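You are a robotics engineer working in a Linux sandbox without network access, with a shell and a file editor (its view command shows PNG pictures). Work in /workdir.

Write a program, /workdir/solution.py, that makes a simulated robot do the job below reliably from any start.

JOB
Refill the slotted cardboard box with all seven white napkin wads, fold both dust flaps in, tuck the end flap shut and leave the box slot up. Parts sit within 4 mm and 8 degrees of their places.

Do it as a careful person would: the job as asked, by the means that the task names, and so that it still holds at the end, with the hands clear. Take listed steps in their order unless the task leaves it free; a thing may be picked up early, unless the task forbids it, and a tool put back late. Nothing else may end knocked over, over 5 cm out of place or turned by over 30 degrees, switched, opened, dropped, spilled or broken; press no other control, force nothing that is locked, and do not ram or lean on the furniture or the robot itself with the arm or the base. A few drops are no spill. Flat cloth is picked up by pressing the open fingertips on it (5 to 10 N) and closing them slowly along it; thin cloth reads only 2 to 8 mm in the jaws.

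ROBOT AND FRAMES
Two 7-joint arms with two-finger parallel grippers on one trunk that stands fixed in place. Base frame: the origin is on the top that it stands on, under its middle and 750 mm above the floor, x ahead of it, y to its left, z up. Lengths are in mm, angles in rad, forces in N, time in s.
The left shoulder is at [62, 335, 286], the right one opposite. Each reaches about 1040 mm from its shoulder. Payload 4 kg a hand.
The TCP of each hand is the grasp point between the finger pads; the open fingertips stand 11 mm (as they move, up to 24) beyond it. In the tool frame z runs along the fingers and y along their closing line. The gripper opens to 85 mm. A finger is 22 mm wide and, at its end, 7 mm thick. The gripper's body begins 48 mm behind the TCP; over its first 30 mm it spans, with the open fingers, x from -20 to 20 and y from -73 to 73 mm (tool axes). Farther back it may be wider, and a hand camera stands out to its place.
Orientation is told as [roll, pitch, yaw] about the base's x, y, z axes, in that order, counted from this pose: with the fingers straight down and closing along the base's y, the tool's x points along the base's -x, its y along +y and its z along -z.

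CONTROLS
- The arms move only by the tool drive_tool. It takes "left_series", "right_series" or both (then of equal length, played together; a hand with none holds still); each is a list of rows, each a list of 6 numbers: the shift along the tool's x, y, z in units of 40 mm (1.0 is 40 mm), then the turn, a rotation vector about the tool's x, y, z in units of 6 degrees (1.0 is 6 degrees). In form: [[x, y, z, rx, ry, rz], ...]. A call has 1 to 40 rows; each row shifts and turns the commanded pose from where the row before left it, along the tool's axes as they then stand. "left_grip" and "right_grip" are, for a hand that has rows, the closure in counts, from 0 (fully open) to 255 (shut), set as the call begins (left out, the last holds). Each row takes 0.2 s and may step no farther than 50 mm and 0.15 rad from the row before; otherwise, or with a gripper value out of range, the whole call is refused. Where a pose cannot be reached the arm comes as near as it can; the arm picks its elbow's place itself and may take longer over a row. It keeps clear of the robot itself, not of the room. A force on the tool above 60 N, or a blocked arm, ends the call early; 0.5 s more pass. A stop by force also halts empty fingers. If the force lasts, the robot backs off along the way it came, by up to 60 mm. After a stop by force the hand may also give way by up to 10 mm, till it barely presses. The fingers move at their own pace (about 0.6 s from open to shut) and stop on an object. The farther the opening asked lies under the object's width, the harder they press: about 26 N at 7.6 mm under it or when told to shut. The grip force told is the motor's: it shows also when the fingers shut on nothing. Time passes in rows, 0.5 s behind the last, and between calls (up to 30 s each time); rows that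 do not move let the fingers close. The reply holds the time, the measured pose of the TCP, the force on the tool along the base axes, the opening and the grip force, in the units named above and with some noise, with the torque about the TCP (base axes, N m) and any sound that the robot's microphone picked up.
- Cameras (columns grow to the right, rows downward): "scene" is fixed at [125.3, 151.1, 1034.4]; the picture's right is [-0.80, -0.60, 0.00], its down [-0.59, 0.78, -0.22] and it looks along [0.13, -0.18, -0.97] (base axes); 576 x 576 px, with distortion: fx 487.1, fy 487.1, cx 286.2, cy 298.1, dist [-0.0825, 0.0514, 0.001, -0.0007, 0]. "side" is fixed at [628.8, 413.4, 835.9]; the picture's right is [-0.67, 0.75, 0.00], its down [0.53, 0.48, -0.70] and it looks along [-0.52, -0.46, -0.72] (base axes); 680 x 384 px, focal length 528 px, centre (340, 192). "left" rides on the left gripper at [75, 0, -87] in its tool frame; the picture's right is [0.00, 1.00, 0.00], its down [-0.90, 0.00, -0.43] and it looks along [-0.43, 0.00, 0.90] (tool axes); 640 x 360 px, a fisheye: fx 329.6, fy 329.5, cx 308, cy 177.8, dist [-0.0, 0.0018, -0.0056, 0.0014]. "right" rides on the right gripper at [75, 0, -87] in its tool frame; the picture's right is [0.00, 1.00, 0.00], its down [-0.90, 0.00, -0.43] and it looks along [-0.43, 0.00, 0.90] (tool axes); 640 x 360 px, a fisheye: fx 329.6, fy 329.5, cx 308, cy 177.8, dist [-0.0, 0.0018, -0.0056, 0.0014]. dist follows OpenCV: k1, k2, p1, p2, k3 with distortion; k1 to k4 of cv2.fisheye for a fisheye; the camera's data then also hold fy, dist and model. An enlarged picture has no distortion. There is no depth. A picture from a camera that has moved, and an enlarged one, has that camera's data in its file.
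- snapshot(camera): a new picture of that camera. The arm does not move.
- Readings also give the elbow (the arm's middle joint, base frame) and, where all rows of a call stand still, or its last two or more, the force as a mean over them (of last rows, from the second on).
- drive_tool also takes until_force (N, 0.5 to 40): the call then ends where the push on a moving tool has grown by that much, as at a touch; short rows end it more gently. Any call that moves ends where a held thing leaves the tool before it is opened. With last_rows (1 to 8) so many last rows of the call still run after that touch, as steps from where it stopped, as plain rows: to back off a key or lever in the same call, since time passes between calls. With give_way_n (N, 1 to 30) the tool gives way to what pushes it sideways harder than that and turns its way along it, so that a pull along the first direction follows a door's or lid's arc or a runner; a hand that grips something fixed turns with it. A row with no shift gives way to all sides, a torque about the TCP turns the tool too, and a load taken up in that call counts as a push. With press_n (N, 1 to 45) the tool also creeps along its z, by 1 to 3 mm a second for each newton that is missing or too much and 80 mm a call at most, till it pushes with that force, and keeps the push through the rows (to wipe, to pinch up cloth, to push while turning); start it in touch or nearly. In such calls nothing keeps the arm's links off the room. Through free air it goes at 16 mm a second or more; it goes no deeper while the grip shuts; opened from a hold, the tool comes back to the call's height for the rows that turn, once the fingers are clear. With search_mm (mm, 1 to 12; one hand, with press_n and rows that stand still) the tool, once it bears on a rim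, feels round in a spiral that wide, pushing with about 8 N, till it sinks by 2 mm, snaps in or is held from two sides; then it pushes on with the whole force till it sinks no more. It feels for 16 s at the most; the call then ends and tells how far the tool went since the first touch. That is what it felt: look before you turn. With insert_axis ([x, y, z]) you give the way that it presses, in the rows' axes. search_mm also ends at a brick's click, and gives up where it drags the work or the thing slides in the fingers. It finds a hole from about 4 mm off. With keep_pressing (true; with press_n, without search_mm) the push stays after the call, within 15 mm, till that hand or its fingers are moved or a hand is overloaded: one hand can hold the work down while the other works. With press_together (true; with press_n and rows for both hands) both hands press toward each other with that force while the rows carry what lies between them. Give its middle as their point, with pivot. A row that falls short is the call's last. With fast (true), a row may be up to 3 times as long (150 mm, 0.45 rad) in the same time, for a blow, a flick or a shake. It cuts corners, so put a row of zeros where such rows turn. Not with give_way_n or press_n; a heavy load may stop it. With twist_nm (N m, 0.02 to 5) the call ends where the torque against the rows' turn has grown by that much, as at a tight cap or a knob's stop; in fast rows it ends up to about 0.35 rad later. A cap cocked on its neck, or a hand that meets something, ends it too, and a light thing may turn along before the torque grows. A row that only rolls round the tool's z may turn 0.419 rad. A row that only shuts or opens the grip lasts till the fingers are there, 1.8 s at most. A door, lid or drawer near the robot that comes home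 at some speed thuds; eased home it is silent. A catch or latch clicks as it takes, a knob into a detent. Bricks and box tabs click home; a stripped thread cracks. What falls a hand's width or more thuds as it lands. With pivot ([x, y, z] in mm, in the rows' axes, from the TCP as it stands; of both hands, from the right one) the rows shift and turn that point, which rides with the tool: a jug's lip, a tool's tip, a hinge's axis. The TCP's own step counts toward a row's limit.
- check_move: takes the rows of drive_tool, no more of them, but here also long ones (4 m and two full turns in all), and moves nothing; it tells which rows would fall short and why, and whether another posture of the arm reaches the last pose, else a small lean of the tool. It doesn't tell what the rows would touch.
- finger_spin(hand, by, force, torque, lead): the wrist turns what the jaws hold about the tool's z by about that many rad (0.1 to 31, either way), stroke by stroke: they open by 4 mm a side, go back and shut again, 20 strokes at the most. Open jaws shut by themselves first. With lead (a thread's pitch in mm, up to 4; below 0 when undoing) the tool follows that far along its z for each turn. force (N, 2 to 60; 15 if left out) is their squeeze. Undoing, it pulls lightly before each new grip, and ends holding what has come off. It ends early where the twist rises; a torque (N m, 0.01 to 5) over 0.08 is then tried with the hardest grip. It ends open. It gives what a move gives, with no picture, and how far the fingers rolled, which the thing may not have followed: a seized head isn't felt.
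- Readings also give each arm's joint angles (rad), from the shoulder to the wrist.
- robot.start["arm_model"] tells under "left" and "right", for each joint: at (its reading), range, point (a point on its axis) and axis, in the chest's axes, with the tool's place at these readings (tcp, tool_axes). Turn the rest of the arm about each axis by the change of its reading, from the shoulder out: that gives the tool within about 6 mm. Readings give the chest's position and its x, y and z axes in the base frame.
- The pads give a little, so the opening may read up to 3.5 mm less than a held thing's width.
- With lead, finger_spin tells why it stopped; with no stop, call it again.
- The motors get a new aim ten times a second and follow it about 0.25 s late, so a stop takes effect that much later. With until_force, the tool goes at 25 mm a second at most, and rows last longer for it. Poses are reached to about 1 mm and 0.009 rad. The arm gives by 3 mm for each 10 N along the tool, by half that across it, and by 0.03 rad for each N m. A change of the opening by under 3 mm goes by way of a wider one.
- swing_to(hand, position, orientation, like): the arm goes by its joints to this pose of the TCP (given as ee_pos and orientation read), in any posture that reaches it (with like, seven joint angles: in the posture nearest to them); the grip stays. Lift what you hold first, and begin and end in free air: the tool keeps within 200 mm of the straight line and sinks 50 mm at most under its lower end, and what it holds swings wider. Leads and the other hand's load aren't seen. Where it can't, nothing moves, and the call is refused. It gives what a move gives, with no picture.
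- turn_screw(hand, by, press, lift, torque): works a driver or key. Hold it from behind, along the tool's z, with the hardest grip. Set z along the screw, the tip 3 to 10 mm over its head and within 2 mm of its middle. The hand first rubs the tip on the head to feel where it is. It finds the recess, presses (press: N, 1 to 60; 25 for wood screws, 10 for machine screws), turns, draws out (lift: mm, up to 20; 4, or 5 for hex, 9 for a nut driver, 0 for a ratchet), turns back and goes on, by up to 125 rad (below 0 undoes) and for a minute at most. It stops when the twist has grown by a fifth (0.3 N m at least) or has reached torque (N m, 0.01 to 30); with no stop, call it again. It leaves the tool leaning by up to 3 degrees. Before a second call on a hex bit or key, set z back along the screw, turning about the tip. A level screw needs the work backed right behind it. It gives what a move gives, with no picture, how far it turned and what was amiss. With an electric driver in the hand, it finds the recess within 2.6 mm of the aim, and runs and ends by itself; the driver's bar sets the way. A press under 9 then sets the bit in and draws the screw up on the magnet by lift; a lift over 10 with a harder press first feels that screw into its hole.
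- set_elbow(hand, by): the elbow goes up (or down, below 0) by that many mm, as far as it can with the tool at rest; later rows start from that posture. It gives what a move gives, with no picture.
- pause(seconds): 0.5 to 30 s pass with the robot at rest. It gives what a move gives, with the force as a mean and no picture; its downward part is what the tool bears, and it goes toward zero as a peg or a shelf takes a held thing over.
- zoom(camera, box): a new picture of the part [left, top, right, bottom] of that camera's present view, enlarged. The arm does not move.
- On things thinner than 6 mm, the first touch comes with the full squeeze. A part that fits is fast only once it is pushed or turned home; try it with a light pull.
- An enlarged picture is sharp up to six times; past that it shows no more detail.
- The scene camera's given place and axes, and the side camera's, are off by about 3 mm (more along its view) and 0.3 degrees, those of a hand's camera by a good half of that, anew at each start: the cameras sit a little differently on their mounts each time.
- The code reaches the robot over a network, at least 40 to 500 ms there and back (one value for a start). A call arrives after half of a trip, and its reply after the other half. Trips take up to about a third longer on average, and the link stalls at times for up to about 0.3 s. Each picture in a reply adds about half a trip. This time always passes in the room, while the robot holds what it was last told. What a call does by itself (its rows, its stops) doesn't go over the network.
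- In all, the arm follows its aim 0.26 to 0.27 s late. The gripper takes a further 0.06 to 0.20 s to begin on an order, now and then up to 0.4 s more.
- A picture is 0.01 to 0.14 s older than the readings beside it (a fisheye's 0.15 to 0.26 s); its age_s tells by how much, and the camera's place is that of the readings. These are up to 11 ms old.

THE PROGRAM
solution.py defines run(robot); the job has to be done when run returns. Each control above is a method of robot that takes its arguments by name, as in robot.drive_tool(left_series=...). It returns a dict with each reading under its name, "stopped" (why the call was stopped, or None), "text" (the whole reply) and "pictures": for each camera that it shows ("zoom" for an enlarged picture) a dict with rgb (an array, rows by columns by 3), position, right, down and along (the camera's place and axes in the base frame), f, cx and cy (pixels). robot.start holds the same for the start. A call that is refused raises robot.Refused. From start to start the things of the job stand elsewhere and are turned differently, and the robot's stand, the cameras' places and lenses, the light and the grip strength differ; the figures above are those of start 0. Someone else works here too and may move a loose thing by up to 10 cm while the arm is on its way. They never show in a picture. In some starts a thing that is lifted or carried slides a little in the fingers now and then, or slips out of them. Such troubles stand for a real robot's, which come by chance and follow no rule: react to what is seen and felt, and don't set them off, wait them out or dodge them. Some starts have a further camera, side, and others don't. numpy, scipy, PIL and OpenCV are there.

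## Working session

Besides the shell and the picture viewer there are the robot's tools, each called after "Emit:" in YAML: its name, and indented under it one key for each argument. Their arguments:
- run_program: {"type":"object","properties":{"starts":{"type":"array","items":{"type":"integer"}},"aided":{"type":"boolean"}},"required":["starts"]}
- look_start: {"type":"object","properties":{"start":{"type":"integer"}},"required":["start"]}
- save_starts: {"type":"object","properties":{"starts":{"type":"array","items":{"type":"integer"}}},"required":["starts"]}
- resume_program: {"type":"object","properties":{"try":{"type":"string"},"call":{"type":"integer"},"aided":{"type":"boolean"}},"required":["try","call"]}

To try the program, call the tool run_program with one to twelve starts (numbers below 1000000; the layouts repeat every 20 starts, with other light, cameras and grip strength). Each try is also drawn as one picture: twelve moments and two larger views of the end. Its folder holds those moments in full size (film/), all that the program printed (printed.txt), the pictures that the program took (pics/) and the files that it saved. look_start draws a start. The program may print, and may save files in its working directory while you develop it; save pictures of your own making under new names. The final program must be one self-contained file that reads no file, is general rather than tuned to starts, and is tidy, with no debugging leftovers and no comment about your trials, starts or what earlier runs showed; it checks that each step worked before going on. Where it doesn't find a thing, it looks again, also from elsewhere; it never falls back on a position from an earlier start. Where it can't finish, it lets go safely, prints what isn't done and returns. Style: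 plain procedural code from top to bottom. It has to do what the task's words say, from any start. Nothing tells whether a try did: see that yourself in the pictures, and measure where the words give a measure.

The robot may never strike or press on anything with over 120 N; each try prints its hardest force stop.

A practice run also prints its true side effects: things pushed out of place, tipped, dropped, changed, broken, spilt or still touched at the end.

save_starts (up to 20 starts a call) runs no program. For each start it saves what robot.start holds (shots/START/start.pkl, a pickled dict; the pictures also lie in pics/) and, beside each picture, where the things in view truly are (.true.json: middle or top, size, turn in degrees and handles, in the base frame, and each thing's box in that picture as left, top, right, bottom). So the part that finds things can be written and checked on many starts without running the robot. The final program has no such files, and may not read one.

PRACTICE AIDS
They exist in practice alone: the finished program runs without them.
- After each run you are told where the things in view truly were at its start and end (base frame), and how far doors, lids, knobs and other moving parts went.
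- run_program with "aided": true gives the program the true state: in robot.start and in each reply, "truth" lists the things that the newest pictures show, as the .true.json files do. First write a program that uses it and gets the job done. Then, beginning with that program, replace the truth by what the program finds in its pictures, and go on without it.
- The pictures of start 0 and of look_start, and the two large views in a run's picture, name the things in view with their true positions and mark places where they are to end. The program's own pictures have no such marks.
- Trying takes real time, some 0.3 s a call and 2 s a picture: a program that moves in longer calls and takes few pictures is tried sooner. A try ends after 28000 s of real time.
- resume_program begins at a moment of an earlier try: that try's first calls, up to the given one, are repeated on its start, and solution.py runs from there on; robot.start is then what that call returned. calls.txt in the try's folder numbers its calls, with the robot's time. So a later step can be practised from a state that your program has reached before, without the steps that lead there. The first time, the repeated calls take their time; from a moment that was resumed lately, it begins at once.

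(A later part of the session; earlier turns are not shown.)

Emit:
run_program:
  starts: [114,62,117,116,108]
  aided: true

```text
start 114: the program ran to its end; ended at 117 s after 51 calls; force stops 0; side effects: napkin box is still touched; picture: runs/058_start114/film.png
truly, at the start (base frame, mm): slotted cardboard box middle [230.0, 30.0, 41.0], turned 88.0 degrees; white napkin wad middle [439.0, -238.0, 61.0], turned 101.0 degrees; white napkin wad middle [398.0, -246.0, 61.0], turned 101.0 degrees; white napkin wad middle [357.0, -254.0, 61.0], turned 101.0 degrees; white napkin wad middle [315.0, -261.0, 61.0], turned 101.0 degrees; white napkin wad middle [274.0, -269.0, 61.0], turned 101.0 degrees; white napkin wad middle [233.0, -277.0, 61.0], turned 101.0 degrees; white napkin wad middle [191.0, -285.0, 61.0], turned 101.0 degrees; front dust flap middle [293.0, -78.0, 39.0], turned to 111.0 degrees (shut 0.0, open 120.0); tuck tab middle [224.0, -129.0, 46.0], turned to 45.0 degrees (shut 0.0, open 80.0); box end flap middle [225.0, -94.0, 20.0], turned to 61.4 degrees (shut 0.0, open 90.0)
truly, at the end (base frame, mm): slotted cardboard box middle [281.0, 228.0, 104.0], turned 54.0 degrees; white napkin wad middle [439.0, -238.0, 61.0], turned 101.0 degrees; white napkin wad middle [398.0, -246.0, 61.0], turned 101.0 degrees; white napkin wad middle [357.0, -254.0, 61.0], turned 101.0 degrees; white napkin wad middle [315.0, -261.0, 61.0], turned 101.0 degrees; white napkin wad middle [274.0, -269.0, 61.0], turned 101.0 degrees; white napkin wad middle [233.0, -277.0, 61.0], turned 101.0 degrees; white napkin wad middle [191.0, -285.0, 61.0], turned 101.0 degrees; tuck tab middle [267.0, 210.0, 192.0], turned to 3.1 degrees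 (shut 0.0, open 80.0); box end flap middle [247.0, 182.0, 174.0], turned to -0.0 degrees (shut 0.0, open 90.0); front dust flap middle [282.0, 156.0, 171.0], turned to 1.5 degrees (shut 0.0, open 120.0); rear dust flap middle [212.0, 208.0, 171.0], turned to 1.5 degrees (shut 0.0, open 120.0); marker pen middle [83.0, 603.0, 9.0], turned 70.0 degrees; artificial rose bunch middle [-106.0, 145.0, 129.0], turned 90.0 degrees
truly, parts that move: front dust flap turns from 0 (shut) to 120 (open) degrees: 111 at the start, -2.3 to 111 on the way, 1.5 at the end; tuck tab turns from 0 (shut) to 80 (open) degrees: 45 at the start, -19 to 45 on the way, 3.1 at the end; box end flap turns from 0 (shut) to 90 (open) degrees: 61.4 at the start, -0 to 75 on the way, -0 at the end; rear dust flap turns from 0 (shut) to 120 (open) degrees: 111.1 at the start, -1.6 to 111.1 on the way, 1.5 at the end

start 62: the program ran to its end; ended at 103 s after 51 calls; force stops 0; side effects: napkin box is still touched; picture: runs/058_start62/film.png
truly, at the start (base frame, mm): slotted cardboard box middle [180.0, 80.0, 41.0], turned 88.0 degrees; white napkin wad middle [394.0, -223.0, 61.0], turned 86.0 degrees; white napkin wad middle [352.0, -220.0, 61.0], turned 86.0 degrees; white napkin wad middle [310.0, -217.0, 61.0], turned 86.0 degrees; white napkin wad middle [268.0, -214.0, 61.0], turned 86.0 degrees; white napkin wad middle [226.0, -211.0, 61.0], turned 86.0 degrees; white napkin wad middle [184.0, -208.0, 61.0], turned 86.0 degrees; white napkin wad middle [143.0, -205.0, 61.0], turned 86.0 degrees; front dust flap middle [243.0, -28.0, 39.0], turned to 111.0 degrees (shut 0.0, open 120.0)
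truly, at the end (base frame, mm): slotted cardboard box middle [284.0, 226.0, 105.0], turned 53.0 degrees; white napkin wad middle [394.0, -223.0, 61.0], turned 86.0 degrees; white napkin wad middle [352.0, -220.0, 61.0], turned 86.0 degrees; white napkin wad middle [310.0, -217.0, 61.0], turned 86.0 degrees; white napkin wad middle [268.0, -214.0, 61.0], turned 86.0 degrees; white napkin wad middle [226.0, -211.0, 61.0], turned 86.0 degrees; white napkin wad middle [184.0, -208.0, 61.0], turned 86.0 degrees; white napkin wad middle [143.0, -205.0, 61.0], turned 86.0 degrees; tuck tab middle [270.0, 208.0, 192.0], turned to 3.1 degrees (shut 0.0, open 80.0); box end flap middle [250.0, 180.0, 175.0], turned to -0.0 degrees (shut 0.0, open 90.0); rear dust flap middle [215.0, 206.0, 172.0], turned to 1.5 degrees (shut 0.0, open 120.0); front dust flap middle [284.0, 154.0, 171.0], turned to 1.5 degrees (shut 0.0, open 120.0); artificial rose bunch middle [-156.0, 195.0, 129.0], turned 90.0 degrees
truly, parts that move: front dust flap turns from 0 (shut) to 120 (open) degrees: 111 at the start, 1.5 to 111 on the way, 1.5 at the end; box end flap turns from 0 (shut) to 90 (open) degrees: 61.4 at the start, -0 to 75 on the way, -0 at the end; tuck tab turns from 0 (shut) to 80 (open) degrees: 45 at the start, -20.9 to 45 on the way, 3.1 at the end; rear dust flap turns from 0 (shut) to 120 (open) degrees: 111.1 at the start, -3.7 to 111.1 on the way, 1.5 at the end

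start 117: the program ran to its end; ended at 113 s after 54 calls; force stops 0; side effects: napkin box is still touched; picture: runs/058_start117/film.png
truly, at the start (base frame, mm): slotted cardboard box middle [180.0, 80.0, 41.0], turned 88.0 degrees; white napkin wad middle [405.0, -258.0, 61.0], turned 74.0 degrees; white napkin wad middle [365.0, -246.0, 61.0], turned 74.0 degrees; white napkin wad middle [324.0, -234.0, 61.0], turned 74.0 degrees; white napkin wad middle [284.0, -222.0, 61.0], turned 74.0 degrees; white napkin wad middle [244.0, -210.0, 61.0], turned 74.0 degrees; white napkin wad middle [203.0, -199.0, 61.0], turned 74.0 degrees; white napkin wad middle [163.0, -187.0, 61.0], turned 74.0 degrees; front dust flap middle [243.0, -28.0, 39.0], turned to 111.0 degrees (shut 0.0, open 120.0); wooden peg rack middle [284.0, -222.0, 28.0], turned 74.0 degrees; tuck tab middle [174.0, -79.0, 46.0], turned to 45.0 degrees (shut 0.0, open 80.0)
truly, at the end (base frame, mm): slotted cardboard box middle [281.0, 226.0, 104.0], turned 53.0 degrees; white napkin wad middle [405.0, -258.0, 61.0], turned 74.0 degrees; white napkin wad middle [365.0, -246.0, 61.0], turned 74.0 degrees; white napkin wad middle [324.0, -234.0, 61.0], turned 74.0 degrees; white napkin wad middle [284.0, -222.0, 61.0], turned 74.0 degrees; white napkin wad middle [244.0, -210.0, 61.0], turned 74.0 degrees; white napkin wad middle [203.0, -199.0, 61.0], turned 74.0 degrees; white napkin wad middle [163.0, -187.0, 61.0], turned 74.0 degrees; tuck tab middle [268.0, 209.0, 192.0], turned to 3.1 degrees (shut 0.0, open 80.0); box end flap middle [247.0, 182.0, 175.0], turned to -0.0 degrees (shut 0.0, open 90.0); front dust flap middle [282.0, 155.0, 172.0], turned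 to 1.5 degrees (shut 0.0, open 120.0); rear dust flap middle [212.0, 208.0, 172.0], turned to 1.5 degrees (shut 0.0, open 120.0); artificial rose bunch middle [-156.0, 195.0, 129.0], turned 90.0 degrees
truly, parts that move: front dust flap turns from 0 (shut) to 120 (open) degrees: 111 at the start, 0.3 to 111 on the way, 1.5 at the end; tuck tab turns from 0 (shut) to 80 (open) degrees: 45 at the start, -16.5 to 45 on the way, 3.1 at the end; box end flap turns from 0 (shut) to 90 (open) degrees: 61.4 at the start, -0 to 75 on the way, -0 at the end; rear dust flap turns from 0 (shut) to 120 (open) degrees: 111.1 at the start, 0.8 to 111.1 on the way, 1.5 at the end

start 116: the program ran to its end; ended at 109 s after 52 calls; force stops 0; side effects: napkin box is still touched; picture: runs/058_start116/film.png
truly, at the start (base frame, mm): slotted cardboard box middle [180.0, 80.0, 41.0], turned 88.0 degrees; white napkin wad middle [406.0, -270.0, 61.0], turned 75.0 degrees; white napkin wad middle [366.0, -259.0, 61.0], turned 75.0 degrees; white napkin wad middle [325.0, -248.0, 61.0], turned 75.0 degrees; white napkin wad middle [285.0, -237.0, 61.0], turned 75.0 degrees; white napkin wad middle [244.0, -226.0, 61.0], turned 75.0 degrees; white napkin wad middle [204.0, -215.0, 61.0], turned 75.0 degrees; white napkin wad middle [163.0, -204.0, 61.0], turned 75.0 degrees; front dust flap middle [243.0, -28.0, 39.0], turned to 111.0 degrees (shut 0.0, open 120.0)
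truly, at the end (base frame, mm): slotted cardboard box middle [283.0, 227.0, 104.0], turned 53.0 degrees; white napkin wad middle [406.0, -270.0, 61.0], turned 75.0 degrees; white napkin wad middle [366.0, -259.0, 61.0], turned 75.0 degrees; white napkin wad middle [325.0, -248.0, 61.0], turned 75.0 degrees; white napkin wad middle [285.0, -237.0, 61.0], turned 75.0 degrees; white napkin wad middle [244.0, -226.0, 61.0], turned 75.0 degrees; white napkin wad middle [204.0, -215.0, 61.0], turned 75.0 degrees; white napkin wad middle [163.0, -204.0, 61.0], turned 75.0 degrees; tuck tab middle [269.0, 208.0, 192.0], turned to 3.1 degrees (shut 0.0, open 80.0); box end flap middle [249.0, 181.0, 174.0], turned to -0.0 degrees (shut 0.0, open 90.0); rear dust flap middle [214.0, 206.0, 171.0], turned to 1.5 degrees (shut 0.0, open 120.0); front dust flap middle [284.0, 154.0, 171.0], turned to 1.5 degrees (shut 0.0, open 120.0); artificial rose bunch middle [-157.0, 195.0, 129.0], turned 90.0 degrees
truly, parts that move: front dust flap turns from 0 (shut) to 120 (open) degrees: 111 at the start, 1.1 to 111 on the way, 1.5 at the end; box end flap turns from 0 (shut) to 90 (open) degrees: 61.4 at the start, -0 to 74.9 on the way, -0 at the end; tuck tab turns from 0 (shut) to 80 (open) degrees: 45 at the start, -15.8 to 45 on the way, 3.1 at the end; rear dust flap turns from 0 (shut) to 120 (open) degrees: 111.1 at the start, 1.3 to 111.1 on the way, 1.5 at the end

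start 108: the program ran to its end; ended at 121 s after 55 calls; force stops 0; side effects: napkin box is still touched; picture: runs/058_start108/film.png
truly, at the start (base frame, mm): slotted cardboard box middle [180.0, 80.0, 41.0], turned 88.0 degrees; white napkin wad middle [401.0, -240.0, 61.0], turned 80.0 degrees; white napkin wad middle [360.0, -233.0, 61.0], turned 80.0 degrees; white napkin wad middle [318.0, -226.0, 61.0], turned 80.0 degrees; white napkin wad middle [277.0, -219.0, 61.0], turned 80.0 degrees; white napkin wad middle [235.0, -212.0, 61.0], turned 80.0 degrees; white napkin wad middle [194.0, -205.0, 61.0], turned 80.0 degrees; white napkin wad middle [153.0, -198.0, 61.0], turned 80.0 degrees; front dust flap middle [243.0, -28.0, 39.0], turned to 111.0 degrees (shut 0.0, open 120.0)
truly, at the end (base frame, mm): slotted cardboard box middle [281.0, 228.0, 105.0], turned 53.0 degrees; white napkin wad middle [401.0, -240.0, 61.0], turned 80.0 degrees; white napkin wad middle [360.0, -233.0, 61.0], turned 80.0 degrees; white napkin wad middle [318.0, -226.0, 61.0], turned 80.0 degrees; white napkin wad middle [277.0, -219.0, 61.0], turned 80.0 degrees; white napkin wad middle [235.0, -212.0, 61.0], turned 80.0 degrees; white napkin wad middle [194.0, -205.0, 61.0], turned 80.0 degrees; white napkin wad middle [153.0, -198.0, 61.0], turned 80.0 degrees; tuck tab middle [266.0, 209.0, 193.0], turned to 3.1 degrees (shut 0.0, open 80.0); box end flap middle [246.0, 182.0, 175.0], turned to -0.0 degrees (shut 0.0, open 90.0); front dust flap middle [281.0, 155.0, 172.0], turned to 1.5 degrees (shut 0.0, open 120.0); rear dust flap middle [211.0, 208.0, 172.0], turned to 1.5 degrees (shut 0.0, open 120.0); artificial rose bunch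 middle [-156.0, 195.0, 129.0], turned 90.0 degrees
truly, parts that move: front dust flap turns from 0 (shut) to 120 (open) degrees: 111 at the start, 0 to 111 on the way, 1.5 at the end; box end flap turns from 0 (shut) to 90 (open) degrees: 61.4 at the start, -0 to 75.1 on the way, -0 at the end; tuck tab turns from 0 (shut) to 80 (open) degrees: 45 at the start, -17.8 to 45 on the way, 3.1 at the end; rear dust flap turns from 0 (shut) to 120 (open) degrees: 111.1 at the start, 0.2 to 111.1 on the way, 1.5 at the end
```

```bash
cd /workdir && for d in runs/058*; do echo $d; grep -v "calibrate\|grip_box\|track_box" $d/log.txt | cut -c1-170; done
```

```text
runs/058_start108
 97 #42 end_flap_angle 44.0 bo 45 fr 17 re 17 tu 45
 97 before c [-0.6 -0.   0.8] hinge [ 0.6 -0.3  1. ] 26.2
110 tip [ 4.3 -0.  72. ] bo 11 fr 5 re 5 tu -18 c [-2.6 -0.8 -1.6] hinge [-3.1 -0.6 -3.9] F [2.7 0.3 2.8] gap 22.2
110 #48 push_tab_in r [252. 190. 219.] F [-0.4  0.   0.7] gap 20.8  stopped in row 6 (right hand): the held thing left the tool; the commanded pose is now the measured on
113 tip [ 3.5  0.5 84.1] bo 5 fr 3 re 3 tu -1 c [-0.7 -0.   0.8] hinge [ 0.6 -0.4  1.1] F [ 0.1 -0.1  0.5] gap 20.4
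115 tip [-4.6  0.6 83.9] bo -0 fr 2 re 2 tu 3 c [-1.9 -0.6  0.8] hinge [-0.7 -1.   1. ] F [4.5 0.8 0. ] gap 20.6
121 #55 seam_width 6.5 bo -0 fr 2 re 2 tu 3
121 END bo -0 fr 2 re 2 tu 3
runs/058_start114
 89 #38 end_flap_angle 46.0 bo 45 fr 17 re 17 tu 45
 89 before c [ 1.  -0.3  0.4] hinge [ 1.4 -0.1 -0. ] 39.1
103 tip [ 4.7 -0.3 72.3] bo 10 fr 4 re 4 tu -19 c [-1.3 -0.1 -1.6] hinge [-1.7  0.3 -2.7] F [ 3.1 -0.1  1.3] gap 22.5
106 tip [ 3.2 -0.5 79.4] bo 7 fr 4 re 4 tu -11 c [0.9 0.1 2. ] hinge [ 1.5 -0.1  2.8] F [ 3.3  0.4 -4.2] gap 22.5
106 #46 push_tab_in r [256. 195. 215.] F [ 0.6 -0.2 -0.5] gap 18.9  stopped in row 4 (right hand): the held thing left the tool; the commanded pose is now the measured on
110 tip [-4.1  0.4 84.2] bo -0 fr 2 re 2 tu 3 c [-0.6  0.1  0.8] hinge [-0.8 -0.1  0.9] F [ 5.5  0.6 -0.6] gap 19.7
116 #51 seam_width 7.0 bo -0 fr 2 re 2 tu 3
116 END bo -0 fr 2 re 2 tu 3
runs/058_start116
 83 #39 end_flap_angle 45.0 bo 45 fr 17 re 17 tu 45
 83 before c [ 0.4 -0.2  0.4] hinge [0.4 0.2 0.5] 34.0
 96 tip [ 5.4 -0.4 72.8] bo 10 fr 4 re 4 tu -16 c [-1.2  0.5 -1.4] hinge [-1.   0.5 -3.2] F [2.6 0.  3. ] gap 21.6
 96 #45 push_tab_in r [255. 191. 217.] F [ 0.2 -0.4  0.4] gap 19.9  stopped in row 6 (right hand): the held thing left the tool; the commanded pose is now the measured on
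 99 tip [ 3.9 -0.1 84.1] bo 3 fr 3 re 3 tu 0 c [ 0.4  0.5 -0.1] hinge [1.2 0.8 0.5] F [-0.   0.2  0.8] gap 19.9
102 tip [-4.4  0.1 83.1] bo -0 fr 2 re 2 tu 3 c [-1.3  0.7  0.3] hinge [-0.5  1.   0.9] F [ 4.   0.2 -0.3] gap 19.9
108 #52 seam_width 7.5 bo -0 fr 2 re 2 tu 3
108 END bo -0 fr 2 re 2 tu 3
runs/058_start117
 87 #41 end_flap_angle 45.0 bo 45 fr 17 re 17 tu 45
 87 before c [-1.1 -0.7  0.4] hinge [-0.1  0.3  0.5] 26.6
100 tip [ 3.8 -0.8 73.4] bo 10 fr 4 re 4 tu -16 c [-1.6 -0.7 -0.6] hinge [-1.7 -0.4 -2.3] F [ 3.2 -0.1  1.1] gap 23.5
100 #47 push_tab_in r [255. 190. 218.] F [-0.5  0.1  0.7] gap 19.7  stopped in row 6 (right hand): the held thing left the tool; the commanded pose is now the measured on
104 tip [ 4.1  0.2 83.3] bo 5 fr 3 re 3 tu -1 c [ 0.5 -0.1 -0. ] hinge [ 0.9 -1.   0.8] F [ 0.4 -1.8 -0. ] gap 19.7
106 tip [-4.7 -0.9 83.8] bo -0 fr 2 re 2 tu 3 c [-1.6 -0.7 -0.6] hinge [-1.2 -1.6  0.2] F [ 3.4 -0.3 -0.3] gap 20.0
112 #54 seam_width 6.5 bo -0 fr 2 re 2 tu 3
112 END bo -0 fr 2 re 2 tu 3
runs/058_start62
 78 #38 end_flap_angle 46.0 bo 44 fr 16 re 16 tu 45
 78 before c [-0.1  0.9 -0.4] hinge [ 1.2  1.7 -0.4] 39.6
 91 tip [ 4.7  0.1 71.7] bo 11 fr 5 re 5 tu -21 c [-1.7  0.9 -1.5] hinge [-2.1  0.4 -2.9] F [ 5.1 -0.   1. ] gap 23.6
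 91 #44 push_tab_in r [256. 189. 217.] F [-0.5 -0.5 -0.4] gap 19.6  stopped in row 6 (right hand): the held thing left the tool; the commanded pose is now the measured on
 94 tip [ 3.5 -0.4 83.5] bo 4 fr 3 re 3 tu 0 c [0.6 0.9 0.4] hinge [1.3 1.2 0.8] F [ 0.1 -0.   0.8] gap 19.6
 96 tip [-4.2 -0.2 82.9] bo -0 fr 2 re 2 tu 3 c [-0.7  0.3  0.3] hinge [-0.7  0.6  0.1] F [ 4.8 -0.6 -0.3] gap 19.9
102 #51 seam_width 7.0 bo -0 fr 2 re 2 tu 3
102 END bo -0 fr 2 re 2 tu 3
```

```bash
cd /workdir && wc -l main.py && sed -n 1,400p main.py
```

```text
1123 main.py
"""Refill the slotted box with seven napkin wads, fold the dust flaps in and tuck the end flap shut.

The left hand pinches the box between its slot and its closed end and holds it mouth up. The right
hand takes the wads from their rack and lets them slide in, then works the flaps. Last, the left
hand sets the box down where it stood.

Poses are 4 x 4 matrices in mm. The box's frame lies in the middle of the end flap's hinge side,
with x out of the mouth and z toward the slot. A wad's frame lies in its middle, with x along its
long side toward the hand, y along its short side toward the hand and z across its thickness.
"""
from itertools import product

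import cv2
import numpy as np
from scipy.optimize import least_squares
from scipy.spatial.transform import Rotation

X, Y, Z = np.eye(3)
NOW = {}    # the newest readings
BOX = {}    # what is known of the box: its home, its pose in the left hand, the marks on its top
TABLE = {}  # what is known of the table: its edge, the rack, the slot emptied last, poses tried in vain
MOUNT = {}  # how far a hand's camera sits off its given place, in the tool's axes


class Trouble(Exception):
    """A step that could not be done."""


# ---------------------------------------------------------------- geometry

def unit(vector):
    return np.array(vector, float) / np.linalg.norm(vector)


def span(low, high, step):
    return np.arange(low, high + step / 2, step)


def shift(x, y, z):
    pose = np.eye(4)
    pose[:3, 3] = x, y, z
    return pose


def turn(axis, degrees):
    pose = np.eye(4)
    pose[:3, :3] = Rotation.from_rotvec(np.multiply(axis, degrees), degrees=True).as_matrix()
    return pose


def frame(position, z, x):
    """The pose with this z axis and, as nearly as can be, this x axis."""
    z, y = unit(z), unit(np.cross(z, x))
    pose = shift(*position)
    pose[:3, :3] = np.column_stack([np.cross(y, z), y, z])
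    return pose


def apply(pose, points):
    return np.asarray(points, float) @ pose[:3, :3].T + pose[:3, 3]


def inverse(pose):
    return np.linalg.inv(pose)


def near(one, other, mm, degrees):
    change = inverse(one) @ other
    angle = np.degrees(Rotation.from_matrix(change[:3, :3]).magnitude())
    return np.linalg.norm(change[:3, 3]) < mm and angle < degrees


def outline(*sides):
    """Points along each side (from, to, the way in which it gets brighter), with that way."""
    steps = (np.arange(12)[:, None] + 0.5) / 12
    return np.array([np.hstack([np.add(start, steps * np.subtract(end, start)), np.tile(way, (12, 1))])
                     for start, end, way in sides])


def rings(radius, *middles):
    """The same for level circles that get brighter inward."""
    ways = np.array([turn(Z, angle)[:3, 0] for angle in span(15, 345, 30)])
    return np.array([np.hstack([middle - radius * ways, ways]) for middle in middles])


# ---------------------------------------------------------------- the things and the hands

WAD_COUNT = 7
BOX_LENGTH, BOX_WIDTH, BOX_HEIGHT = 178, 128, 82
SLOT_START, SLOT_END, SLOT_HALF = -40.5, -129.5, 17.3
FLAP_LENGTH = 77.5
WAD_TOP = 114       # height of a wad's upper edge in the rack
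RACK_PITCH = 42
FLOWERS_END = -40   # where the print of a wad that lies in the box ends

BOX_OUTLINE = outline(((-45, -18.5, 82), (-125, -18.5, 82), Y), ((-45, 16, 82), (-125, 16, 82), -Y),
                      ((SLOT_END, -13, 82), (SLOT_END, 13, 82), X), ((SLOT_START, -13, 82), (SLOT_START, 13, 82), -X),
                      ((1, -50, 82), (1, 0, 82), X), ((1, 0, 82), (1, 50, 82), X))
WAD_EDGE = outline(((-70, 53, -4), (0, 53, -4), Z), ((0, 53, -4), (70, 53, -4), Z),
                   ((-70, 53, 4), (0, 53, 4), -Z), ((0, 53, 4), (70, 53, 4), -Z),
                   ((74, 53, -2), (74, 53, 2), -X), ((-74, 53, -2), (-74, 53, 2), X))
FLOWERS = np.array([(x, y, 4) for x in span(-58.5, 58.5, 13) for y in span(-37.5, 37.5, 12.5)
                    if abs(x) > 58 or abs(y) > 37])
LEADING_FLOWERS = rings(4.5, *FLOWERS[:15])

RIGHT_SHOULDER = 62, -335, 286
WRIST = 337         # from the tool's centre point to the wrist's bend
FINGERS_DOWN = frame((0, 0, 0), -Z, -X)
BOX_GRIP = frame((-154, 0, 90), -Z, -Y)                                 # the left hand in the box's frame
BOX_ON_THE_WAY = shift(330, 280, 30) @ turn(Z, -127) @ shift(154, 0, 0)
BOX_HELD = shift(330, 290, 85) @ turn(Z, -127) @ turn(Y, -50) @ shift(154, 0, -89)
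BOX_ASIDE = shift(320, 470, 165) @ turn(Z, -105) @ turn(Y, -50) @ shift(154, 0, -89)
WAD_SHOWN = shift(9, 0, 96)                                             # a wad over the top, in the box's frame
WAD_GRIP = shift(58, 42, 0) @ turn(Z, -35) @ frame((0, 0, 0), -Y, -X)   # the right hand in a wad's frame
WAD_PINCHES = [(58, 42, 35), (60, 42, 18), (60, 42, 0), (62, 40, 60), (62, 40, 90), (62, 0, 90)]    # x, y, degrees
READY = shift(330, -220, 300) @ turn(X, -35) @ frame((0, 0, 0), -Z, -Y)
MIDWAY = 290, -120, 380                                                 # between the rack and the held box
BOX_LOOKOUTS = [shift(x, y, 300) @ turn(Y, lean) @ FINGERS_DOWN for x, y, lean in
                [(400, 150, 25), (400, 20, 25), (450, 280, 25), (330, 100, 10)]]
WAD_LOOKOUTS = [shift(x, y, 320) @ turn(X, -lean) @ frame((0, 0, 0), -Z, -Y) for x, y, lean in
                [(330, -250, 35), (180, -160, 35), (230, -60, 5), (400, -60, 5), (490, -150, 35), (330, 20, 35),
                 (310, -130, 35), (270, 110, 20), (420, 30, 10), (430, -310, 20)]]

READY_JOINTS = np.array([0.27, 0.33, -0.72, 1.76, -2.62, -1.69, 0.46])  # reaches the rack and the box's mouth
RAISED_JOINTS = np.array([0, 0.1, 0, 1.6, 0, 1, 0])
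LEFT_JOINTS = np.array([0.29, 0.5, -0.13, 1.32, -0.11, 1.73, 2.74])     # from here the left arm reaches the box
JOINT_LIMITS = (-2.5, -0.5, -1.5, 0.2, -2, 0.3, -9), (2.5, 1.5, 1.5, 2.4, 2, 1.95, 9)

# The right hand as blocks (middle, half size): finger pads, links, knuckles, wrist, camera.
HAND_BLOCKS = np.array([(0, 0, 6, 11, 26, 18), (0, 0, -26, 16, 45, 14), (0, 0, -68, 20, 68, 28),
                        (0, 0, -215, 47, 47, 120), (70, 0, -95, 30, 30, 25)])

# The fingertip's way while tucking: the end flap's angle, mm inward of its fold, mm beyond it, the finger's slant.
TUCKING = [(44.5, 5.5, 17, 55), (44.5, 6, 10.5, 55), (44.5, 8.5, 7.5, 55), (44.5, 10, 4, 55), (43, 10.5, -3, 55),
           (34, 10, -5, 36), (26, 9.4, -8, 22), (18, 9, -9, 17), (8, 6.5, -7, 14), (6.5, 5.5, 4, 14)]


# ---------------------------------------------------------------- moving

def tool(hand):
    pose = shift(*NOW[hand + '_ee_pos']) @ FINGERS_DOWN
    pose[:3, :3] = Rotation.from_euler('xyz', NOW[hand + '_orientation']).as_matrix() @ pose[:3, :3]
    return pose


def opening(hand):
    return NOW[hand + '_finger_gap']


def move(robot, hand, poses, gap=None, step=40, swivel=0.13, rest=1, **options):
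    """Go through the poses in straight lines; tell whether the hand got there unhindered."""
    rows, here = [], tool(hand)
    for pose in poses:
        change = inverse(here) @ pose
        spin = Rotation.from_matrix(change[:3, :3]).as_rotvec()
        count = int(max(np.linalg.norm(change[:3, 3]) / step, np.linalg.norm(spin) / swivel)) + 1
        for k in range(count):
            way = Rotation.from_rotvec(-spin * k / count).apply(change[:3, 3])
            rows.append([*(way / count / 40).tolist(), *(np.degrees(spin) / count / 6).tolist()])
        here = pose
    rows += [[0.0] * 6] * rest
    if gap is not None:
        options[hand + '_grip'] = round(255 * (1 - gap / 85))
    for first in range(0, len(rows), 40):
        NOW.update(robot.drive_tool(**{hand + '_series': rows[first:first + 40]}, **options))
        if NOW['stopped']:
            return False
    return near(tool(hand), here, 12, 5)


def must_move(robot, hand, poses, **options):
    """The same, but go on where the move only ended because a flap sprang from between the open fingers."""
    for _ in range(3):
        if move(robot, hand, poses, **options):
            return
        if 'left the tool' not in str(NOW['stopped']) or NOW[hand + '_grasp_force'] > 5:
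            break
        poses = poses[np.argmin([np.linalg.norm((pose - tool(hand))[:3, 3]) for pose in poses]):]
    raise Trouble(f'the {hand} arm did not get where it was sent')


def set_fingers(robot, hand, gap):
    move(robot, hand, [], gap=gap, rest=4)
    return opening(hand)


def pose_at(robot, hand, joints):
    """Where the tool is at these joint angles."""
    arm = robot.start['arm_model'][hand]
    pose = shift(*robot.start['chest position'])
    for angle, at, point, axis in zip(joints, arm['at'], np.array(arm['point']), arm['axis']):
        pose = pose @ shift(*point) @ turn(unit(axis), np.degrees(angle - at)) @ shift(*-point)
    return pose @ frame(arm['tcp'], arm['tool_axes'][2], arm['tool_axes'][0])


def follow(robot, hand, joints):
    """Lead the tool along the way that it takes when the joints turn evenly to these angles."""
    way = [pose_at(robot, hand, stop) for stop in np.linspace(NOW[hand + '_joint angles'], joints, 30)]
    off = shift(*(tool(hand) - way[0])[:3, 3])
    move(robot, hand, [off @ pose for pose in way[1:]], step=45, swivel=0.14)


def swing(robot, hand, joints):
    """Swing the arm to a posture, in steps so short that it takes no detour."""
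    now = np.array(NOW[hand + '_joint angles'])
    for stop in np.linspace(now, joints, int(np.abs(joints - now).max() / 1.1) + 2)[1:]:
        pose = pose_at(robot, hand, stop)
        angles = Rotation.from_matrix(pose[:3, :3] @ FINGERS_DOWN[:3, :3]).as_euler('xyz')
        try:
            NOW.update(robot.swing_to(hand=hand, position=pose[:3, 3].tolist(), orientation=angles.tolist(),
                                      like=stop.tolist()))
        except robot.Refused:
            follow(robot, hand, stop)


def take_posture(robot, joints):
    """Swing the right arm so; a wrist that has far to turn, or has to bend the other way, does so high up."""
    for _ in range(3):
        wrist = np.array(NOW['right_joint angles'][4:])
        if np.abs(wrist - joints[4:]).max() > 1.8 or wrist[1] * joints[5] < 0:
            swing(robot, 'right', np.append(RAISED_JOINTS[:4], wrist))
            follow(robot, 'right', np.append(RAISED_JOINTS[:4], joints[4:]))
        if np.abs(joints - NOW['right_joint angles'])[4:].max() <= 1.8:
            swing(robot, 'right', joints)
        if np.abs(joints - NOW['right_joint angles']).max() < 0.6:
            return
    raise Trouble('the right arm could not take up its posture')


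def posture_for(robot, poses):
    """The joint angles, elbow high, with which the right tool ends a way through the poses; None if it cannot."""
    def misfit(joints, pose, like):
        change = inverse(pose) @ pose_at(robot, 'right', joints)
        return np.hstack([change[:3, 3], 300 * Rotation.from_matrix(change[:3, :3]).as_rotvec(), joints - like])

    joints = RAISED_JOINTS
    for pose in poses:
        fit = least_squares(misfit, joints, bounds=JOINT_LIMITS, args=(pose, joints), max_nfev=30)
        joints = np.append(fit.x[:6], (fit.x[6] + np.pi) % (2 * np.pi) - np.pi)
        if np.abs(fit.fun[:6]).max() > 1 or abs(joints[6]) > 2.8:
            return None
    return joints


# ---------------------------------------------------------------- seeing

def look(robot, camera):
    picture = robot.snapshot(camera=camera)['pictures'][camera]
    if camera in MOUNT:
        return {**picture, 'position': picture['position'] + tool(camera)[:3, :3] @ MOUNT[camera]}
    return picture


def pixels(picture, points):
    offset = np.asarray(points, float) - picture['position']
    x, y, z = offset @ picture['right'], offset @ picture['down'], offset @ picture['along']
    if picture.get('model') == 'fisheye':
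        radius = np.hypot(x, y) + 1e-9
        angle = np.arctan2(radius, z)
        gain = angle * np.polyval([*picture['dist'][::-1], 1], angle ** 2) / radius
        u, v = x * gain, y * gain
    else:
        k1, k2, p1, p2, k3 = picture.get('dist', [0] * 5)
        x, y = x / np.maximum(z, 1), y / np.maximum(z, 1)
        square = x * x + y * y
        gain = np.polyval([k3, k2, k1, 1], square)
        u = x * gain + 2 * p1 * x * y + p2 * (square + 2 * x * x)
        v = y * gain + 2 * p2 * x * y + p1 * (square + 2 * y * y)
    return np.stack([picture['cx'] + picture['f'] * u, picture['cy'] + picture.get('fy', picture['f']) * v], -1)


def brightness(picture, channel, blur=0.6):
    return cv2.GaussianBlur(np.log(picture['rgb'][..., channel].astype('f4') + 25), (0, 0), blur)


def orange(picture, blur):
    return brightness(picture, 0, blur) - brightness(picture, 2, blur)


def sample(picture, image, points):
    """The image's values at a grid of points in space; nan where they lie outside of it."""
    places = np.clip(pixels(picture, points), -9, 9999).astype('f4')
    return cv2.remap(image, places[..., 0], places[..., 1], cv2.INTER_LINEAR, borderValue=(np.nan,) * 4)


def grid(xs, ys, z):
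    return np.stack(np.meshgrid(xs, ys, [z], indexing='ij'), -1)[:, :, 0]


def fit_outline(picture, image, sides, pose, axis, reach):
    """Slide the pose across one of its axes, and turn it about that, till the sides lie on edges.

    The reach limits the two slides and the turn. Gives the pose found and the contrast along each side.
    """
    middle = sides[..., :3].mean((0, 1))
    across = np.delete(np.eye(3), axis.argmax(), 0)
    cube = np.stack(np.meshgrid(*[[-1, 0, 1]] * 3), -1).reshape(-1, 3)
    trials = np.stack(np.meshgrid(*[span(-limit, limit, 4) for limit in reach]), -1).reshape(-1, 3)
    for spacing in (4, 2, 1, 0.5, 0.25):
        offsets = max(1.25 * spacing, 1.5) * np.array([[-1], [-0.4], [0.4], [1]])
        probes = (sides[..., None, :3] + offsets * sides[..., None, 3:] - middle).reshape(-1, 3)
        turns = Rotation.from_rotvec(trials[:, 2:] * axis, degrees=True).as_matrix()
        points = probes @ turns.transpose(0, 2, 1) + (middle + trials[:, :2] @ across)[:, None]
        seen = sample(picture, image, apply(pose, points)).reshape(len(trials), len(sides), -1, 4)
        contrast = np.nan_to_num(seen[..., 2:].mean(-1) - seen[..., :2].mean(-1))
        ranking = np.argsort(-np.tanh(contrast).mean((1, 2)))
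        best = trials[ranking[0]]
        trials = np.unique((trials[ranking[:25], None] + cube * spacing / 2).reshape(-1, 3), axis=0)
    found = pose @ shift(*middle + best[:2] @ across) @ turn(axis, best[2]) @ shift(*-middle)
    return found, np.median(contrast[ranking[0]], axis=1)


def spot_box(picture, ruled_out):
    """The best match (score, pose) for a dark top with a light slot and, till it is shut, a white flap at one end."""
    x, y = np.moveaxis(grid(span(-189, 21, 3), span(-75, 75, 3), 0), -1, 0)[:2]
    model = np.full(x.shape, 0.3, 'f4')
    model[(x < 0) & (x > -BOX_LENGTH) & (abs(y) < BOX_WIDTH / 2)] = 0
    model[(x < SLOT_START) & (x > SLOT_END) & (abs(y) < SLOT_HALF)] = 1.5 if 'shut' in BOX else 0.7
    model[(x > 0) & (abs(y) < 55)] = 0.3 if 'shut' in BOX else 1
    image, points = brightness(picture, 0), grid(span(-390, 390, 3), span(-390, 390, 3), BOX_HEIGHT)
    places = points[:1 - len(x), :1 - len(x.T)] - (x[0, 0], y[0, 0], BOX_HEIGHT)
    best = (0, None)
    for heading in span(-150, -40, 5):
        area = shift(260, 150, 0) @ turn(Z, heading)
        view = sample(picture, image, apply(area, points))
        in_view = cv2.matchTemplate(np.isfinite(view).astype('f4'), np.ones_like(model), cv2.TM_CCORR) / model.size
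        score = cv2.matchTemplate(np.nan_to_num(view - image.mean()), model, cv2.TM_CCOEFF_NORMED) * (in_view > 0.85)
        for other in ruled_out:
            score[np.linalg.norm(apply(area, places) - other[:3, 3], axis=2) < 40] = 0
        if score.max() > best[0]:
            best = (score.max(), area @ shift(*places.reshape(-1, 3)[score.argmax()]))
    return best


def measure_box(picture, guess):
    """The pose of the box on the table, seen from close above; None if it is not near the guess."""
    box, contrast = fit_outline(picture, brightness(picture, 0), BOX_OUTLINE, guess, Z, (20, 20, 8))
    return box if min(contrast[:2]) > 0.12 and max(contrast[2:4]) > 0.15 else None


def top_view(picture, box):
    points = grid(span(-BOX_LENGTH - 20, 20, 0.5), span(-BOX_WIDTH / 2 - 20, BOX_WIDTH / 2 + 20, 0.5), BOX_HEIGHT)
    return points, sample(picture, brightness(picture, 1) - brightness(picture, 1, 5), apply(box, points))


def learn_marks(picture, box):
    """Patches of the print on the box's top that the left camera sees past the fingers."""
    points, view = top_view(picture, box)
    x, y = points[..., 0], points[..., 1]
    free = (x < -6) & (x > 6 - BOX_LENGTH) & (y > -BOX_WIDTH / 2 - 1)
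    free &= (y < -SLOT_HALF - 5) | (x < SLOT_END - 8) & (y < BOX_WIDTH / 2 - 6)
    free = free.astype('u1') & cv2.erode(np.isfinite(view).astype('u1'), np.ones((31, 31)))
    corners = cv2.goodFeaturesToTrack(np.nan_to_num(view), 60, 0.01, 10, mask=free, blockSize=11)
    return [(i, j, view[i - 12:i + 13, j - 12:j + 13]) for j, i in corners[:, 0].astype(int)]


def match_marks(picture, box, marks, reach):
    """For the marks that are seen: where they belong on the box's top, and where on it they seem to be."""
    points, view = top_view(picture, box)
    view = np.nan_to_num(view)
    known, found = [], []
    for i, j, patch in marks:
        window = view[i - 12 - reach:i + 13 + reach, j - 12 - reach:j + 13 + reach]
        score = cv2.matchTemplate(window, patch, cv2.TM_CCOEFF_NORMED)
        score = cv2.resize(score, None, fx=5, fy=5, interpolation=cv2.INTER_LANCZOS4)
        if score.max() > 0.8:
            offset = (np.array(np.unravel_index(score.argmax(), score.shape)) - 2) / 5 - reach
            known.append(points[i, j])
            found.append(points[i, j] + np.append(offset / 2, 0))
    return np.reshape(known, (-1, 3)), np.reshape(found, (-1, 3))


def track_box(picture, box, marks):
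    """The pose of the held box that brings its marks to where they are seen; None if they are not."""
    for reach in (26, 6):
        known, found = match_marks(picture, box, marks, reach)
        if len(known) < 8:
            return None
        seen = pixels(picture, apply(box, found))

        def slid(by):
            return box @ BOX_GRIP @ shift(*by[:3]) @ turn(by[3:], 1) @ inverse(BOX_GRIP)

        def misfit(by):
            return np.append(pixels(picture, apply(slid(by), known)) - seen, 0.05 * by)

        box = slid(least_squares(misfit, np.zeros(6), loss='soft_l1', f_scale=0.5).x)
    return box


def parallax(picture, hand, points):
    """How far level points lie from where they are seen, per mm that the camera is off along the tool's axes."""
    rays = points - picture['position']
    return hand[:2, :3] - (rays[:, :2] / rays[:, 2:])[..., None] * hand[2, :3]


def table_edge(picture):
    """How far ahead the dark table ends."""
    strip = grid(span(380, 620, 1), span(-450, 100, 5), 0)
    shade = np.nan_to_num(sample(picture, brightness(picture, 2), strip))
```

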